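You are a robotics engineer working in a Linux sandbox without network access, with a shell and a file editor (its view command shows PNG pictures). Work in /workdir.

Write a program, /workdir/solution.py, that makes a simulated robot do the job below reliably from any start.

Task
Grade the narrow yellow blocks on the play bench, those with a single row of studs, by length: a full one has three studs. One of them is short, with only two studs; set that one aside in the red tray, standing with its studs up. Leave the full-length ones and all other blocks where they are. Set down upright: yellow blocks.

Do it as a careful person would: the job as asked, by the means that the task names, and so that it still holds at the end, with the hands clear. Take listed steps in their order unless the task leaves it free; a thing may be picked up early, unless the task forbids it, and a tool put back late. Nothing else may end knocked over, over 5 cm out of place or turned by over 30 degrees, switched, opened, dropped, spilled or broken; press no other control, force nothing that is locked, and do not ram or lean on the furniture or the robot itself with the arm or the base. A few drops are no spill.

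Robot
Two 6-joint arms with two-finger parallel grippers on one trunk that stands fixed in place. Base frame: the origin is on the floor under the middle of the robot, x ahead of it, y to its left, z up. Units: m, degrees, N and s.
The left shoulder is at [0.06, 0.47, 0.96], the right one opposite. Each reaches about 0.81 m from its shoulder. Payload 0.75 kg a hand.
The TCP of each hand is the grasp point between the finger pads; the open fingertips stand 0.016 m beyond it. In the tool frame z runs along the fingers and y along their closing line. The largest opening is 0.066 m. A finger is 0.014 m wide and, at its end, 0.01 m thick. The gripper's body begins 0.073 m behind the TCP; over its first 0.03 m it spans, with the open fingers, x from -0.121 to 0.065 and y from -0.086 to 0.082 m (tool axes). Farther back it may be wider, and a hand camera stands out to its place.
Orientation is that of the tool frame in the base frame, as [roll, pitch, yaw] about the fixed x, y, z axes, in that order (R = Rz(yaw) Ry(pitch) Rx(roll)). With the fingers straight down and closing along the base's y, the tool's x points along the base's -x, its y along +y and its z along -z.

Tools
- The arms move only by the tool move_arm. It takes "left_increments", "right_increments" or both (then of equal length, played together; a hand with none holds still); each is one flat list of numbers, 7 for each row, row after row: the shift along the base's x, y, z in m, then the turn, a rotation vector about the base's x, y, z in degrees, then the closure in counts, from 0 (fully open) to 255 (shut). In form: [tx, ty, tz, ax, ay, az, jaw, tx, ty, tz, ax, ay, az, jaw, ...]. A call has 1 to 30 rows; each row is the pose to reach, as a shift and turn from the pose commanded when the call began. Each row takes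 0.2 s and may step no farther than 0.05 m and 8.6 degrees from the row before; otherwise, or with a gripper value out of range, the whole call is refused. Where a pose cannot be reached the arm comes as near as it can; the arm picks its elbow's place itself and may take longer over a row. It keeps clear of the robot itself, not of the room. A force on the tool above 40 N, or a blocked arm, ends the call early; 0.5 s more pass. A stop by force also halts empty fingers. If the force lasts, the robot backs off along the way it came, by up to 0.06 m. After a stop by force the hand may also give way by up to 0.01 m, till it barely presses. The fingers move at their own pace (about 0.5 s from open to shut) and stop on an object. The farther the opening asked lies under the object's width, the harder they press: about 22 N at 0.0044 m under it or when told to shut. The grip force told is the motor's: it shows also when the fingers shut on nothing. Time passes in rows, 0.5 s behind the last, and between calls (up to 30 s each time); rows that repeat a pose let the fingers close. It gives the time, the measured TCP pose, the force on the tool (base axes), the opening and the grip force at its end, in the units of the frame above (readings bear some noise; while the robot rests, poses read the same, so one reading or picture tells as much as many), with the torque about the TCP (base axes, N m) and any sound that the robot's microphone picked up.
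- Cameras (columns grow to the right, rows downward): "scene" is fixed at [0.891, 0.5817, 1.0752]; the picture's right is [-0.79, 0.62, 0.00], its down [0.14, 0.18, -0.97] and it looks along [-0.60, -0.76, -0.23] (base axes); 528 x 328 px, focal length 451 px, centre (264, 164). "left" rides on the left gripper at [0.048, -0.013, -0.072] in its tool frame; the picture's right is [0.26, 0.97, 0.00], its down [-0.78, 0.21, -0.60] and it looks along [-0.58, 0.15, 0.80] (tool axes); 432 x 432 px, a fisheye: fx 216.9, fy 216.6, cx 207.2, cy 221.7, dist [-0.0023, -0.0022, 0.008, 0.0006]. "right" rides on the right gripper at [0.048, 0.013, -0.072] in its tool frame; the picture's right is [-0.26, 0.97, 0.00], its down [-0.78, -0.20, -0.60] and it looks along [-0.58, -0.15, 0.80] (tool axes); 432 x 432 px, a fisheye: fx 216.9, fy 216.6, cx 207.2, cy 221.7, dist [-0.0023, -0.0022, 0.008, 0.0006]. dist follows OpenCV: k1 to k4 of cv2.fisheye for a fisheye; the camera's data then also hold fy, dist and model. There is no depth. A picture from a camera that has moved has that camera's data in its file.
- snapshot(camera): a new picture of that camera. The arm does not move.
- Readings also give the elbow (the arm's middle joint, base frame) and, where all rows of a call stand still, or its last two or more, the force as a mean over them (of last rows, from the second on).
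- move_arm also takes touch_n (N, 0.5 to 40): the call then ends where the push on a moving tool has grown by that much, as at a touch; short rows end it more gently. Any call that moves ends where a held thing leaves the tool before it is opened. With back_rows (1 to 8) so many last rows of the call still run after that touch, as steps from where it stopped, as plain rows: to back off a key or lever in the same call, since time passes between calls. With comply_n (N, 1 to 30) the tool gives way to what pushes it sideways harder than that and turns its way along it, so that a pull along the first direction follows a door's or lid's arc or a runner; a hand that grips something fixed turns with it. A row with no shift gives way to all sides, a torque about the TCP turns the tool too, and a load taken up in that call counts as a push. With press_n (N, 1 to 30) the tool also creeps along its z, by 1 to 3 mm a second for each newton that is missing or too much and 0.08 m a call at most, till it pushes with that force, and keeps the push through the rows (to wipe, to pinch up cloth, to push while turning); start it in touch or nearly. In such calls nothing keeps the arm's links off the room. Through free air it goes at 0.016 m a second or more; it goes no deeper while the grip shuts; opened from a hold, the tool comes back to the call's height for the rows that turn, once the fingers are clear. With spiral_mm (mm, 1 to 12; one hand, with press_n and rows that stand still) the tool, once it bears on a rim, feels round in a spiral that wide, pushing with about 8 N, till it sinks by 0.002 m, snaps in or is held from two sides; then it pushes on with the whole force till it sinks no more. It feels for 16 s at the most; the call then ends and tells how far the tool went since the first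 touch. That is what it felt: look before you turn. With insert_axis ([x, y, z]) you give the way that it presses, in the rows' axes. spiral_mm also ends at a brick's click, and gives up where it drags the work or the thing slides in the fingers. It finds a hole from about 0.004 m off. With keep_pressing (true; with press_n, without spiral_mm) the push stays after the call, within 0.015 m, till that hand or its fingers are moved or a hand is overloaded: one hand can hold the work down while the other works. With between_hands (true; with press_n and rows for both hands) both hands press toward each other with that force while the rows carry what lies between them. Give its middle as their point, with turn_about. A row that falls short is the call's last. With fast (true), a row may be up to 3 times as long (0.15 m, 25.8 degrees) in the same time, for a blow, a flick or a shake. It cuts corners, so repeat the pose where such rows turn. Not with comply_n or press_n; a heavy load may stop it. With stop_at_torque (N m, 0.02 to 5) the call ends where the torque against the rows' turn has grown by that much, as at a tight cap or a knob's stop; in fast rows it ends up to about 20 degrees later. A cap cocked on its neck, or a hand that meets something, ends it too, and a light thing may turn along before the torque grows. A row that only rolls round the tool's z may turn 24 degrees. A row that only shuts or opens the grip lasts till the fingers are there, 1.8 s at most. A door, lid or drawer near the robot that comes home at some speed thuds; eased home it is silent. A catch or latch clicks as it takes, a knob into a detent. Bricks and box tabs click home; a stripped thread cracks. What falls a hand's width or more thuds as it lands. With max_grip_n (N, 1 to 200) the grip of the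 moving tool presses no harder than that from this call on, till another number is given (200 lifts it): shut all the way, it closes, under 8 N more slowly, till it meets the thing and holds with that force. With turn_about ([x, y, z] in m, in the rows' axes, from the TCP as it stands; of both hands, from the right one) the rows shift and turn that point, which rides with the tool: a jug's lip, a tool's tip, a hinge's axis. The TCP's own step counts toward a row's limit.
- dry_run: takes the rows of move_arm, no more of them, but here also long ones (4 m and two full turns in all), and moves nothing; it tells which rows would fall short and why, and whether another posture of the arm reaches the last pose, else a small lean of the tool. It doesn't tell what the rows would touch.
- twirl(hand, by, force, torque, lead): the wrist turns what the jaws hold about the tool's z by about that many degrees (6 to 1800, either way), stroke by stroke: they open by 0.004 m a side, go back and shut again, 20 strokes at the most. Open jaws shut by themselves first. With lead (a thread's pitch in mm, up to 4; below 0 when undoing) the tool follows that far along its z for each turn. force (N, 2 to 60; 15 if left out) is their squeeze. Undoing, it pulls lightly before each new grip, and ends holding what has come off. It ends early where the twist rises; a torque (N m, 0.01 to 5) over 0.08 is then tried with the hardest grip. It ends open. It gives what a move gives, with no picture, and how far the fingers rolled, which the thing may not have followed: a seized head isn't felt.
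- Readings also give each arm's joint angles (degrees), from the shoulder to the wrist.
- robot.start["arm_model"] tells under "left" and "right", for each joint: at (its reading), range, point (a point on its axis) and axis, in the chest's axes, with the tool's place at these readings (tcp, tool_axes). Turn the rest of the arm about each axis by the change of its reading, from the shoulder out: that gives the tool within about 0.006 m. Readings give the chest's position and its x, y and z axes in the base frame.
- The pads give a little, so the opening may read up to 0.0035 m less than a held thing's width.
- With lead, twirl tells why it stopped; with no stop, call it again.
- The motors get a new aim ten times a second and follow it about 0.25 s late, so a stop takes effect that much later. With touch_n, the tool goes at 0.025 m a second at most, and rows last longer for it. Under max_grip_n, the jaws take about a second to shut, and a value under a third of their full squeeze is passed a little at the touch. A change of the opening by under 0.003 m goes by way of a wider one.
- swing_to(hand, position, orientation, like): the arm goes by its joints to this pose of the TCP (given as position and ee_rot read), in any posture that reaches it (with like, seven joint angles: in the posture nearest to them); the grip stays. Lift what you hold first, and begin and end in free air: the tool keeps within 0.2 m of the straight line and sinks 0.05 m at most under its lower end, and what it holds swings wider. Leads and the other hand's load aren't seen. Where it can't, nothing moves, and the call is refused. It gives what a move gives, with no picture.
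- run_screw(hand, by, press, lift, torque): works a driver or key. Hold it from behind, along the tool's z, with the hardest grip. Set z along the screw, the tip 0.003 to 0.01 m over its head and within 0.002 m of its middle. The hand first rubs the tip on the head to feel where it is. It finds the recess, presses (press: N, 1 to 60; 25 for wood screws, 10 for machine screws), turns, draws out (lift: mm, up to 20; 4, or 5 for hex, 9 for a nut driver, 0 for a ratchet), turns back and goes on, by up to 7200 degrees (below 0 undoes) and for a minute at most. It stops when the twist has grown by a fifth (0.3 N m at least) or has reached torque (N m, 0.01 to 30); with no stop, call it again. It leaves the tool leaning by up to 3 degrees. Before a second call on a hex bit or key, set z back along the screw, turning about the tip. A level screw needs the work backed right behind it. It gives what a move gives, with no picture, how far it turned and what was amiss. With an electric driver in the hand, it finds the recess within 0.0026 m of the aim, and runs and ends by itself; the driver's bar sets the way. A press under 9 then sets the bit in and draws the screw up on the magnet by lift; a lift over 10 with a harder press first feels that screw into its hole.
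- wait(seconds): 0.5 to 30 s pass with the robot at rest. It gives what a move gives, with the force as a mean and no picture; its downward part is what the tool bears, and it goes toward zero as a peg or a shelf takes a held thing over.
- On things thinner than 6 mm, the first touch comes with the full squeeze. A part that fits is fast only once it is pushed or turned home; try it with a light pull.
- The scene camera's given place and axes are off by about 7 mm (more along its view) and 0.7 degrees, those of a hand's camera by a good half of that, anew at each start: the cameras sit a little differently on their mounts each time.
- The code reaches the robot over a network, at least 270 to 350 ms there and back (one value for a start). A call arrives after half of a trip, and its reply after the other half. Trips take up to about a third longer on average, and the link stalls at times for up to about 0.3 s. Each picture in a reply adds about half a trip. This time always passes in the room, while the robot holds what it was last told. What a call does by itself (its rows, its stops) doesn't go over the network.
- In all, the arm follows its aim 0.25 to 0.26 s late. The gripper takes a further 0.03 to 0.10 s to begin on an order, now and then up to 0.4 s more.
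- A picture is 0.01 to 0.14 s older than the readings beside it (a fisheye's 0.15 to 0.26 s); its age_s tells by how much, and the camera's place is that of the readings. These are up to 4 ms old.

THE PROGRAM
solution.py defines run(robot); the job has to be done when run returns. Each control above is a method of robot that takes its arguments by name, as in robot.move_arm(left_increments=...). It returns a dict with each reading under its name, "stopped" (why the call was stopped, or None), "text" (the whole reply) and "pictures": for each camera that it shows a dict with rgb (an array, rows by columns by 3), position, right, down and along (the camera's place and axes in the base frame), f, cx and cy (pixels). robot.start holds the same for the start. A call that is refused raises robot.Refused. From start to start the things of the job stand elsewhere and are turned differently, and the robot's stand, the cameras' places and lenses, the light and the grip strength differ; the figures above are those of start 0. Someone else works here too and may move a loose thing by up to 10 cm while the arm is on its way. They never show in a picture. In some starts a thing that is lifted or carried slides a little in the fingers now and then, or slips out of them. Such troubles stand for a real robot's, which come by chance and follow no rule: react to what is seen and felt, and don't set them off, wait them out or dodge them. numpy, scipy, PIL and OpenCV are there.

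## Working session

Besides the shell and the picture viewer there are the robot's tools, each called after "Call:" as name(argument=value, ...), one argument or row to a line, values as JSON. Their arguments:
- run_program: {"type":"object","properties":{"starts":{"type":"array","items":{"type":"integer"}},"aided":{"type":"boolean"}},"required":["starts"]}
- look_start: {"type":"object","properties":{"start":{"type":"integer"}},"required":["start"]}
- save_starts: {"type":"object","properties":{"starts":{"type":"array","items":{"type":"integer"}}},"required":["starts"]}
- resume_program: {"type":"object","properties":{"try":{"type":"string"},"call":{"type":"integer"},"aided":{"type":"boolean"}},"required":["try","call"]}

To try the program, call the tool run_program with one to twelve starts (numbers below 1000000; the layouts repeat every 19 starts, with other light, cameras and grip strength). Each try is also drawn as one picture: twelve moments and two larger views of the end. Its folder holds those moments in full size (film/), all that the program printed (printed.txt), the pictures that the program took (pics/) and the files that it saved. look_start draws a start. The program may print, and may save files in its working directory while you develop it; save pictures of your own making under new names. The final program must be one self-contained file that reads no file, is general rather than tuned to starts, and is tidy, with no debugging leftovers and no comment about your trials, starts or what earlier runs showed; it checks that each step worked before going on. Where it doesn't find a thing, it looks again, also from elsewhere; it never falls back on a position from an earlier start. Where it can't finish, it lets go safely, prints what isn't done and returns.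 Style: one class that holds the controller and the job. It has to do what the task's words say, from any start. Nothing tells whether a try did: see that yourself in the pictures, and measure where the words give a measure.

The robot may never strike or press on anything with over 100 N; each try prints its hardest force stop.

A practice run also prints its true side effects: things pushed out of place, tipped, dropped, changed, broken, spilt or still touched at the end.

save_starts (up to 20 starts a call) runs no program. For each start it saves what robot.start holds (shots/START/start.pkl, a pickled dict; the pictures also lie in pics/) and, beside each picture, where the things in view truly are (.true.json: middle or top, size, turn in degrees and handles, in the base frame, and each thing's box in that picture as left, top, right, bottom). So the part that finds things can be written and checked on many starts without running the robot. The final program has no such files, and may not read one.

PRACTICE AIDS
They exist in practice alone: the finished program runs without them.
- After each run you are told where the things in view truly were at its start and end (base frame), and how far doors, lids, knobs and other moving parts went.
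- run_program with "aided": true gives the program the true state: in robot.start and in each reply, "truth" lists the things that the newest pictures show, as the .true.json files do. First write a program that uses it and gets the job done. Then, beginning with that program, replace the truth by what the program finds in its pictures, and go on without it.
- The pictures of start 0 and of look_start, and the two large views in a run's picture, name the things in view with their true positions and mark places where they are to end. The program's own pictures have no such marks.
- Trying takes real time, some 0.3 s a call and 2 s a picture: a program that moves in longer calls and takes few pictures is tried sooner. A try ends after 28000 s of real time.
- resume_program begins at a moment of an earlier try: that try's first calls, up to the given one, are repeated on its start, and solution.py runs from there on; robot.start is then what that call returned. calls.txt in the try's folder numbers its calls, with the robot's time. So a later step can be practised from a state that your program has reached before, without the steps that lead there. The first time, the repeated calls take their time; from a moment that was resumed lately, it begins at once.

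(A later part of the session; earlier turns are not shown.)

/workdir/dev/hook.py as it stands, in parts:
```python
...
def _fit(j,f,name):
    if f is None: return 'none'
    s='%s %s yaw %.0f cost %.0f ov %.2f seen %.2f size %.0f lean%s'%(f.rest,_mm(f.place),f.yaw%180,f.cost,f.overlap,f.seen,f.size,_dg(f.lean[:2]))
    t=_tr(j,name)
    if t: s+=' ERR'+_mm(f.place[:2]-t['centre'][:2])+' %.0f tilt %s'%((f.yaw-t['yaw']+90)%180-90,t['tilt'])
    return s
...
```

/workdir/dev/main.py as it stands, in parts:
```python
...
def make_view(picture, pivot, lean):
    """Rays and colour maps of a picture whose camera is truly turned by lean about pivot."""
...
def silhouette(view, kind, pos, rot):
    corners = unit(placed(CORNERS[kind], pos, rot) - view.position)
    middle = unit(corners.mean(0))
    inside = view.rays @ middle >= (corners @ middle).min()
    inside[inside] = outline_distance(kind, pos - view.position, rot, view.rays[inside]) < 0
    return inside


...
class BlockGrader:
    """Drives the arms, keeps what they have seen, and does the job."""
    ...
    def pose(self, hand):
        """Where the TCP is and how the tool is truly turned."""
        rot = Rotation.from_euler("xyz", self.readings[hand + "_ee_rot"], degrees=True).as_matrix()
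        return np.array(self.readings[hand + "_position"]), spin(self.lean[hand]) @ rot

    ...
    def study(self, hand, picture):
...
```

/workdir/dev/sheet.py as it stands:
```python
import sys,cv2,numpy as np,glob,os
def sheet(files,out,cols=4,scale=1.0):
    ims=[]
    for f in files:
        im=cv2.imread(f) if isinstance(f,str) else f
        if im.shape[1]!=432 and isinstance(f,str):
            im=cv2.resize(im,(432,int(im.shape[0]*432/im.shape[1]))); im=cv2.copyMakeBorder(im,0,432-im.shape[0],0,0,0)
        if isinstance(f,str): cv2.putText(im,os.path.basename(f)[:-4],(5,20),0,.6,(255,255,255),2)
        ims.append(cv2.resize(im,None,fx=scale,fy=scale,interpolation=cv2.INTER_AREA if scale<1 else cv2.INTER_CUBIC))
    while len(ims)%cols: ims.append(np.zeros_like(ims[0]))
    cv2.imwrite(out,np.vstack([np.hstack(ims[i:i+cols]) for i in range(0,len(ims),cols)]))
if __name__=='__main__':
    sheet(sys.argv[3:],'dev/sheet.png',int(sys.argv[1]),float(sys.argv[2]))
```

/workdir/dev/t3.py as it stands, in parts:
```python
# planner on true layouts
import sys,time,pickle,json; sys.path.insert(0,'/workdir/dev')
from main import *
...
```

Call:
run_program(
  starts=[9,0,11,3],
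  aided=true,
)

```text
start 9: the program ran to its end; ended at 99 s after 38 calls; force stops 0; side effects: none; picture: runs/005_start9/film.png
truly, at the start (base frame, m): two-stud block middle [0.346, -0.14, 0.789], turned 170.0 degrees; tray red top [0.319, 0.072, 0.764], turned -102.0 degrees; sorting tray middle [0.319, 0.072, 0.785], turned -102.0 degrees; three-stud block middle [0.405, -0.29, 0.789], turned -90.0 degrees; square block middle [0.591, -0.024, 0.789], turned -42.0 degrees; sorting tray middle [0.605, 0.19, 0.785], turned -91.0 degrees; eight-stud block middle [0.585, -0.157, 0.789], turned -102.0 degrees
truly, at the end (base frame, m): two-stud block middle [0.301, 0.058, 0.793], turned 165.0 degrees; tray red top [0.319, 0.073, 0.764], turned -102.0 degrees; three-stud block middle [0.376, -0.46, 0.776], turned -90.0 degrees; three-stud block middle [0.405, -0.29, 0.789], turned -90.0 degrees; square block middle [0.582, -0.516, 0.789], turned -42.0 degrees; two-stud block middle [0.593, -0.395, 0.776], turned -92.0 degrees; square block middle [0.577, -0.291, 0.789], turned -53.0 degrees; eight-stud block middle [0.583, -0.64, 0.789], turned -47.0 degrees
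Done: the short yellow block stands upright in the red tray.
calls 38 clock 98.8 picks ['True'] lowers ['True'] stops 0

start 0: the program ran to its end; ended at 248 s after 89 calls; force stops 0; side effects: block yellowx2 is still touched; picture: runs/005_start0/film.png
truly, at the start (base frame, m): two-stud block middle [0.53, -0.188, 0.789], turned -113.0 degrees; tray red top [0.562, 0.138, 0.764], turned 165.0 degrees; sorting tray middle [0.562, 0.138, 0.785], turned 165.0 degrees; three-stud block middle [0.605, -0.34, 0.789], turned -90.0 degrees
truly, at the end (base frame, m): two-stud block middle [0.274, 0.449, 1.054], turned 2.0 degrees; tray red top [0.562, 0.138, 0.764], turned 165.0 degrees; three-stud block middle [0.576, -0.51, 0.776], turned -90.0 degrees; three-stud block middle [0.605, -0.34, 0.789], turned -90.0 degrees
truly, parts that move: middle bench drawer slides from 0 (shut) to 360 (open) mm: 0 at the start, 0 to 0 on the way, 0 at the end; left bench drawer slides from 0 (shut) to 360 (open) mm: 0 at the start, 0 to 0 on the way, 0 at the end
Not done: the short yellow block does not stand in the red tray, as no safe place was found to set the short yellow block down.
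calls 89 clock 247.8 picks ['False', 'True', 'True'] lowers ['True'] stops 0

start 11: the program ran to its end; ended at 92 s after 43 calls; force stops 0; side effects: none; picture: runs/005_start11/film.png
truly, at the start (base frame, m): two-stud block middle [0.524, -0.016, 0.789], turned 11.0 degrees; tray red top [0.435, 0.122, 0.764], turned -92.0 degrees; three-stud block middle [0.505, -0.24, 0.789], turned -90.0 degrees; sorting tray middle [0.435, 0.122, 0.785], turned -92.0 degrees; eight-stud block middle [0.685, -0.107, 0.789], turned -102.0 degrees; square block middle [0.677, -0.241, 0.789], turned -53.0 degrees; three-stud block middle [0.476, -0.41, 0.776], turned -90.0 degrees; square block middle [0.691, 0.026, 0.789], turned -42.0 degrees; two-stud block middle [0.693, -0.345, 0.776], turned -92.0 degrees; middle bench drawer middle [0.573, -0.34, 0.632], slid to 0.0 (shut 0.0, open 0.36); three-stud block middle [0.8, -0.112, 0.789], turned -127.0 degrees; two-stud block middle [0.797, -0.215, 0.789], turned -90.0 degrees
truly, at the end (base frame, m): two-stud block middle [0.423, 0.102, 0.793], turned 61.0 degrees; tray red top [0.435, 0.122, 0.764], turned -92.0 degrees; three-stud block middle [0.476, -0.41, 0.776], turned -90.0 degrees; three-stud block middle [0.505, -0.24, 0.789], turned -90.0 degrees
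truly, parts that move: middle bench drawer slides from 0 (shut) to 360 (open) mm: 0 at the start, 0 to 0 on the way, 0 at the end; left bench drawer slides from 0 (shut) to 360 (open) mm: 0 at the start, 0 to 0 on the way, 0 at the end
Done: the short yellow block stands upright in the red tray.
calls 43 clock 91.8 picks ['True'] lowers ['True'] stops 0

start 3: the program ran to its end; ended at 778 s after 322 calls; force stops 0; side effects: none; picture: runs/005_start3/film.png
truly, at the start (base frame, m): two-stud block middle [0.422, -0.089, 0.789], turned -108.0 degrees; tray red top [0.476, 0.199, 0.764], turned 43.0 degrees; sorting tray middle [0.476, 0.199, 0.785], turned 43.0 degrees; three-stud block middle [0.505, -0.29, 0.789], turned -90.0 degrees; eight-stud block middle [0.685, -0.157, 0.789], turned -102.0 degrees; square block middle [0.691, -0.024, 0.789], turned -42.0 degrees; sorting tray middle [0.705, 0.19, 0.785], turned -91.0 degrees; three-stud block middle [0.476, -0.46, 0.776], turned -90.0 degrees; square block middle [0.677, -0.291, 0.789], turned -53.0 degrees
truly, at the end (base frame, m): two-stud block middle [0.422, 0.005, 0.789], turned -119.0 degrees; tray red top [0.476, 0.199, 0.764], turned 43.0 degrees; three-stud block middle [0.476, -0.46, 0.776], turned -90.0 degrees; three-stud block middle [0.505, -0.29, 0.789], turned -90.0 degrees; sorting tray middle [0.476, 0.199, 0.785], turned 43.0 degrees
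truly, parts that move: left bench drawer slides from 0 (shut) to 360 (open) mm: 0 at the start, 0 to 0 on the way, 0 at the end; middle bench drawer slides from 0 (shut) to 360 (open) mm: 0 at the start, 0 to 0 on the way, 0 at the end
Not done: the short yellow block does not stand in the red tray, as the short yellow block would not stay in the fingers or upright.
calls 322 clock 777.6 picks ['True', 'True', 'True', 'True', 'True', 'True', 'True', 'True', 'True', 'True', 'True', 'True', 'True', 'True'] lowers ['True', 'True', 'True', 'True', 'True', 'False', 'True', 'True', 'True', 'True', 'True', 'True', 'True', 'True', 'True'] stops 0
```

```bash
cd /workdir; grep -v '^study\|add_hint' runs/005_start3/trace.txt | cut -c1-170 | head -62; echo; grep -v '^study\|add_hint' runs/005_start0/trace.txt | cut -c1-170 | tail -42 | head -30
```

```text
spot_tray upright [477 202 749] yaw 43 cost 136 ov 0.92 seen 1.00 size 96 lean[0.6 -0.7] ERR[1 3] 0 tilt 0 
spot_tray upright [479 194 746] yaw 41 cost 8 ov 0.99 seen 0.36 size 59 lean[1.1 3.8] ERR[3 -5] -2 tilt 0 
spot_block none (4.8s)
spot_tray upright [476 207 757] yaw 43 cost 10 ov 0.99 seen 0.93 size 95 lean[1.4 -0.2] ERR[0 8] -0 tilt 0 
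spot_block none 
   #1 mv l rows 9 t=14.0 [280 450 1063] cmd [-70 216 41] F [10.4 -1.5 4.1] w 0.0661  
   #2 mv r rows 9 t=16.6 [426 -91 906] cmd [93 21 -98] F [-11.1 -12.3 0.1] w 0.0660  
   #3 mv r rows 3 t=18.1 [430 -90 909] cmd [2 2 15] F [-9.9 -10.7 -5.4] w 0.0660  
spot_tray none 
spot_block none (3.6s)
   #5 mv r rows 4 t=24.0 [418 -150 908] cmd [-11 -64 1] F [16.3 15.7 0.6] w 0.0660  
spot_tray none 
spot_block upright [426 -89 751] yaw 72 cost 14 ov 0.95 seen 0.90 size 48 lean[1.0 1.7] ERR[4 -0] 0 tilt 0 
search == True (4.7s)
choose_grasp hand=right cost=5.8[0 0 27] [426 -89 778] tilt 7 roll 0 yaw 72 gap 15 (4.9s)
   #7 mv r rows 7 t=32.6 [426 -92 874] cmd [7 64 -47] F [-13.8 -14.4 0.9] w 0.0660  
spot_tray upright [479 211 751] yaw 42 cost 57 ov 0.94 seen 0.75 size 73 lean[1.6 1.9] ERR[3 12] -1 tilt 0 
spot_block upright [423 -85 752] yaw 71 cost 19 ov 0.95 seen 1.00 size 64 lean[0.3 -0.1] ERR[1 4] -1 tilt 0 
choose_grasp hand=right cost=4.3[0 0 27] [423 -85 779] tilt 7 roll 0 yaw 71 gap 15 (6.1s)
   #9 mv r rows 6 t=43.0 [422 -86 834] cmd [-6 3 -44] F [0.6 0.1 5.1] w 0.0660  
spot_tray upright [478 217 747] yaw 42 cost 103 ov 0.93 seen 0.75 size 73 lean[-0.9 0.1] ERR[2 18] -1 tilt 0 
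spot_block upright [423 -85 753] yaw 71 cost 14 ov 0.97 seen 1.00 size 85 lean[-0.6 -0.0] ERR[1 4] -1 tilt 0 
choose_grasp hand=right cost=4.0[0 0 27] [423 -85 780] tilt 7 roll 0 yaw 71 gap 15 (6.6s)
   #11 mv r rows 4 t=53.6 [421 -86 832] cmd [0 0 0] F [-4.4 -6.4 1.5] w 0.0551  
   #12 mv r rows 7 t=55.8 [422 -84 784] cmd [2 -1 -51] F [2.9 4.1 4.9] w 0.0551  
   #13 mv r rows 2 t=57.1 [423 -86 780] cmd [1 -2 -4] F [3.2 4.4 4.6] w 0.0551  
   #14 mv r rows 4 t=58.9 [424 -86 779] cmd [0 0 0] F [2.8 3.6 5.5] w 0.0323  
   #15 mv r rows 7 t=61.2 [425 -86 869] cmd [5 5 116] F [-2.6 -1.9 -9.9] w 0.0323  
   #16 mv r rows 2 t=62.5 [424 -85 877] cmd [-5 -1 2] F [17.6 18.3 -1.7] w 0.0323  
pick_up == True (21.1s)
spot_tray none 
spot_held_block [-1 -0 -2] swing -0.4 cost 93 ov 0.92 seen 0.72 
choose_stand final=False rest=upright cost=4.7 [420 9 778] tilt 7 roll -0 yaw 60 gap 21 (1.6s)
   #18 mv r rows 5 t=66.9 [421 10 876] cmd [-3 95 -16] F [-18.9 -27.4 -2.5] w 0.0323  
spot_tray none 
spot_held_block [0 -0 5] swing -0.1 cost 82 ov 0.94 seen 0.73 
choose_stand final=False rest=upright cost=3.7 [421 9 784] tilt 7 roll -0 yaw 60 gap 40 (1.5s)
   #20 mv r rows 10 t=72.2 [417 8 800] cmd [-3 -5 -80] F [3.8 6.3 5.1] w 0.0323  
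   #21 mv r rows 2 t=73.5 [420 9 799] cmd [6 3 4] F [-18.7 -25.6 1.0] w 0.0323  
   #22 mv r rows 2 t=74.7 [422 9 795] cmd [-1 -2 -7] F [4.4 6.7 4.5] w 0.0323  
   #23 mv r rows 2 t=76.0 [421 8 791] cmd [-1 -1 -5] F [4.8 7.7 4.2] w 0.0323  
   #24 mv r rows 2 t=77.3 [421 8 787] cmd [-0 -0 -4] F [3.9 6.9 5.0] w 0.0323  
   #25 mv r rows 2 t=78.5 [422 9 785] cmd [-0 -0 -4] F [-2.7 -0.5 7.3] w 0.0323  
   #26 mv r rows 2 t=79.8 [422 9 785] cmd [-0 -0 -4] F [3.2 5.2 9.9] w 0.0323  
   #27 mv r rows 2 t=81.0 [423 10 785] cmd [-0 -0 -4] F [8.7 12.1 14.2] w 0.0322  
   #28 mv r rows 1 t=82.1 [423 10 785] cmd [0 0 7] F [12.4 17.7 7.4] w 0.0321  
lower == True 
   #29 mv r rows 4 t=84.8 [422 10 785] cmd [0 0 0] F [-10.4 -14.2 -1.2] w 0.0664  
   #30 mv r rows 7 t=87.0 [423 8 852] cmd [3 6 102] F [-1.7 -2.9 -8.2] w 0.0664  
   #31 mv r rows 2 t=88.3 [422 11 866] cmd [-3 1 9] F [22.9 30.5 0.8] w 0.0664  
   #32 mv r rows 3 t=89.8 [423 9 904] cmd [-1 -3 39] F [11.7 13.9 -3.5] w 0.0664  
spot_tray upright [488 198 750] yaw 41 cost 27 ov 0.98 seen 0.75 size 83 lean[-1.5 -0.4] ERR[12 -1] -2 tilt 0 
spot_block upright [424 10 752] yaw 60 cost 8 ov 0.97 seen 1.00 size 56 lean[1.1 1.0] ERR[2 4] -1 tilt 0 (1.6s)
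search == True (1.9s)
choose_grasp hand=right cost=7.0[0 0 27] [424 10 779] tilt 7 roll 0 yaw 60 gap 37 (4.5s)
   #34 mv r rows 10 t=99.5 [421 10 844] cmd [-0 -2 -89] F [4.1 6.9 6.0] w 0.0664  
   #35 mv r rows 3 t=101.0 [423 9 834] cmd [4 1 -5] F [-20.8 -24.8 1.2] w 0.0664  
spot_tray upright [482 201 759] yaw 41 cost 25 ov 0.98 seen 0.78 size 94 lean[1.7 -0.4] ERR[6 2] -2 tilt 0 
spot_block upright [424 11 754] yaw 60 cost 12 ov 0.97 seen 1.00 size 86 lean[-0.2 0.8] ERR[2 5] -1 tilt 0 
choose_grasp hand=right cost=4.7[0 0 27] [424 11 781] tilt 7 roll 0 yaw 60 gap 37 (5.4s)
   #37 mv r rows 7 t=110.5 [424 8 780] cmd [-1 3 -53] F [-17.1 -22.7 4.1] w 0.0664  
   #38 mv r rows 4 t=112.3 [424 9 780] cmd [0 0 0] F [-16.6 -23.8 3.2] w 0.0322  

spot_held_block [-0 1 -0] swing 0.2 cost 147 ov 0.94 seen 0.68 
choose_stand final=True rest=upright cost=0.5 [562 130 792] tilt 21 roll 0 yaw -15 gap 19 (2.0s)
   #66 mv l rows 2 t=201.0 [563 130 885] cmd [1 -2 -2] F [-18.7 14.4 -2.5] w 0.0321  
   #67 mv l rows 3 t=202.5 [562 130 881] cmd [-4 1 -10] F [4.4 -2.9 6.2] w 0.0321  
spot_tray none 
spot_held_block [1 1 0] swing -0.1 cost 96 ov 0.95 seen 0.81 
choose_stand final=True rest=upright cost=0.4 [562 130 792] tilt 21 roll 0 yaw -15 gap 19 (1.8s)
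   #69 mv l rows 2 t=207.1 [562 129 880] cmd [4 -0 4] F [-18.4 13.6 -0.7] w 0.0321  
spot_tray none 
spot_held_block [-1 1 -0] swing 0.6 cost 115 ov 0.95 seen 0.80 
choose_stand final=True rest=upright cost=0.5 [562 130 792] tilt 22 roll 0 yaw -15 gap 18 
   #71 mv l rows 2 t=211.3 [561 132 873] cmd [-1 1 13] F [21.5 -17.0 -1.5] w 0.0321  
   #72 mv l rows 3 t=212.9 [564 129 882] cmd [2 -3 11] F [18.2 -13.4 -2.2] w 0.0321  
spot_tray none 
spot_held_block [-0 1 -0] swing -0.5 cost 98 ov 0.93 seen 0.80 
choose_stand final=True rest=upright cost=0.5 [562 130 792] tilt 21 roll -0 yaw -15 gap 19 
   #74 mv l rows 2 t=216.9 [561 130 880] cmd [-3 3 -8] F [19.0 -14.2 -0.7] w 0.0321  
spot_tray none 
spot_held_block [3 1 5] swing 0.4 cost 146 ov 0.90 seen 0.79 
choose_stand final=True rest=upright cost=0.4 [562 130 797] tilt 22 roll 0 yaw -15 gap 23 
   #76 mv l rows 2 t=220.7 [560 130 882] cmd [3 -2 13] F [-1.8 0.4 -9.5] w 0.0320  
   #77 mv l rows 2 t=221.9 [563 128 889] cmd [3 -0 4] F [-3.1 1.3 -8.5] w 0.0320  
spot_tray none 
spot_held_block [-1 1 -1] swing 0.1 cost 86 ov 0.91 seen 0.78 
choose_stand final=True rest=upright cost=0.4 [562 130 796] tilt 22 roll 0 yaw -15 gap 22 (1.8s)
   #79 mv l rows 2 t=226.5 [560 131 884] cmd [-4 4 -9] F [22.1 -17.7 -1.9] w 0.0320  
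spot_tray none 
spot_held_block [-0 1 -1] swing -0.5 cost 148 ov 0.91 seen 0.69 
choose_stand final=True rest=upright cost=0.4 [562 130 795] tilt 21 roll 0 yaw -15 gap 23 
   #81 mv l rows 2 t=230.2 [564 130 891] cmd [3 -1 -13] F [-19.8 14.6 -1.8] w 0.0320  
```

```bash
cd /workdir; cat > dev/rv.py <<'E'
# replay a study() from a log and draw overlays:  rv.py run:n run:n ...
import sys,pickle,glob,time; sys.path.insert(0,'/workdir/dev')
import main; from main import *
from sheet import sheet
def load(run): return pickle.load(open(glob.glob(f'/workdir/runs/{run}/log.pkl')[0],'rb'))
def job(e):
    j=BlockGrader(SimpleNamespace(start=None)); vars(j).update(e[3]); return j
def draw(e,verbose=True):
    j=job(e); fits=[]
    o=main.fit_outline
    def f(view,*a,**k):
        r=o(view,*a,**k); fits.append((view,r)); return r
    main.fit_outline=f
    res=j.study(e[1],e[2]); main.fit_outline=o
    im=e[2]['rgb'][...,::-1].copy(); v=make_view(e[2],j.pose(e[1])[0],j.lean[e[1]])
    m=np.zeros_like(im); m[v.hidden]=(90,90,90); m[v.mask['yellow']]=(0,220,220); m[v.mask['red']]=(0,0,220); m[v.mask['cool']]=(220,100,0)
    best={}
    for view,r in fits:
        k=r.blob.sum()
        if k not in best or r.cost<best[k][1].cost: best[k]=(view,r)
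    for view,r in best.values():
        c,_=cv2.findContours(silhouette(view,r.kind,*r.shown).astype(np.uint8),cv2.RETR_EXTERNAL,cv2.CHAIN_APPROX_NONE)
        col=(255,255,255) if r.kind in('short','tray') else (255,0,255)
        cv2.drawContours(im,c,-1,col,1); cv2.drawContours(m,c,-1,col,1)
        if verbose: print(' ',e[0],r.kind,getattr(r,'rest','held'),'cost %.0f ov %.2f seen %.2f size %.0f'%(r.cost,r.overlap,r.seen,r.size),getattr(r,'place',np.zeros(3)).round(3),r.x[3:].round(1))
    cv2.putText(im,'#%d %s'%(e[0],e[1]),(5,20),0,.6,(255,255,255),2)
    return im,m
if __name__=='__main__':
    ims=[]
    for a in sys.argv[1:]:
        run,ns=a.split(':'); L=load(run)
        for n in ns.split(','):
            e=[e for e in L if (e[0]==int(n) if n[0] not in 'lr' else e[0]==0 and e[1][0]==n)][0]
            ims+=draw(e)
    sheet(ims,'dev/sheet.png',4,0.85)
E
export OMP_NUM_THREADS=1; python3 dev/rv.py 005_start0:68,78 005_start3:4,17,19,8
```

```text
  68 tray upright cost 119 ov 0.98 seen 0.23 size 195 [0.537 0.151 0.77 ] [-2.   4.2 -0.1]
  68 short held cost 96 ov 0.95 seen 0.81 size 143 [0. 0. 0.] [-0.1]
  78 tray upright cost 131 ov 0.97 seen 0.34 size 188 [0.542 0.144 0.769] [-1.9  1.6  0.7]
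  78 short held cost 86 ov 0.91 seen 0.78 size 135 [0. 0. 0.] [0.1]
  4 short upright cost 20 ov 0.81 seen 1.00 size 48 [ 0.424 -0.089  0.755] [-4.1  1.3  1.8]
  4 full upright cost 191 ov 0.78 seen 0.73 size 44 [ 0.533 -0.311  0.722] [-3.   1.9 -2.4]
  4 short upright cost 108 ov 0.81 seen 1.00 size 24 [ 0.81  -0.273  0.75 ] [-22.7  -5.3  -9.8]
  4 square upright cost 37 ov 0.97 seen 0.40 size 24 [ 0.749 -0.126  0.754] [10.   0.3 -3.1]
  17 short held cost 93 ov 0.92 seen 0.72 size 125 [0. 0. 0.] [-0.4]
  19 short held cost 82 ov 0.94 seen 0.73 size 117 [0. 0. 0.] [-0.1]
  8 tray upright cost 57 ov 0.94 seen 0.75 size 73 [0.479 0.211 0.751] [-0.9  1.6  1.9]
  8 short upright cost 19 ov 0.95 seen 1.00 size 64 [ 0.423 -0.085  0.752] [-3.9  0.3 -0.1]
```

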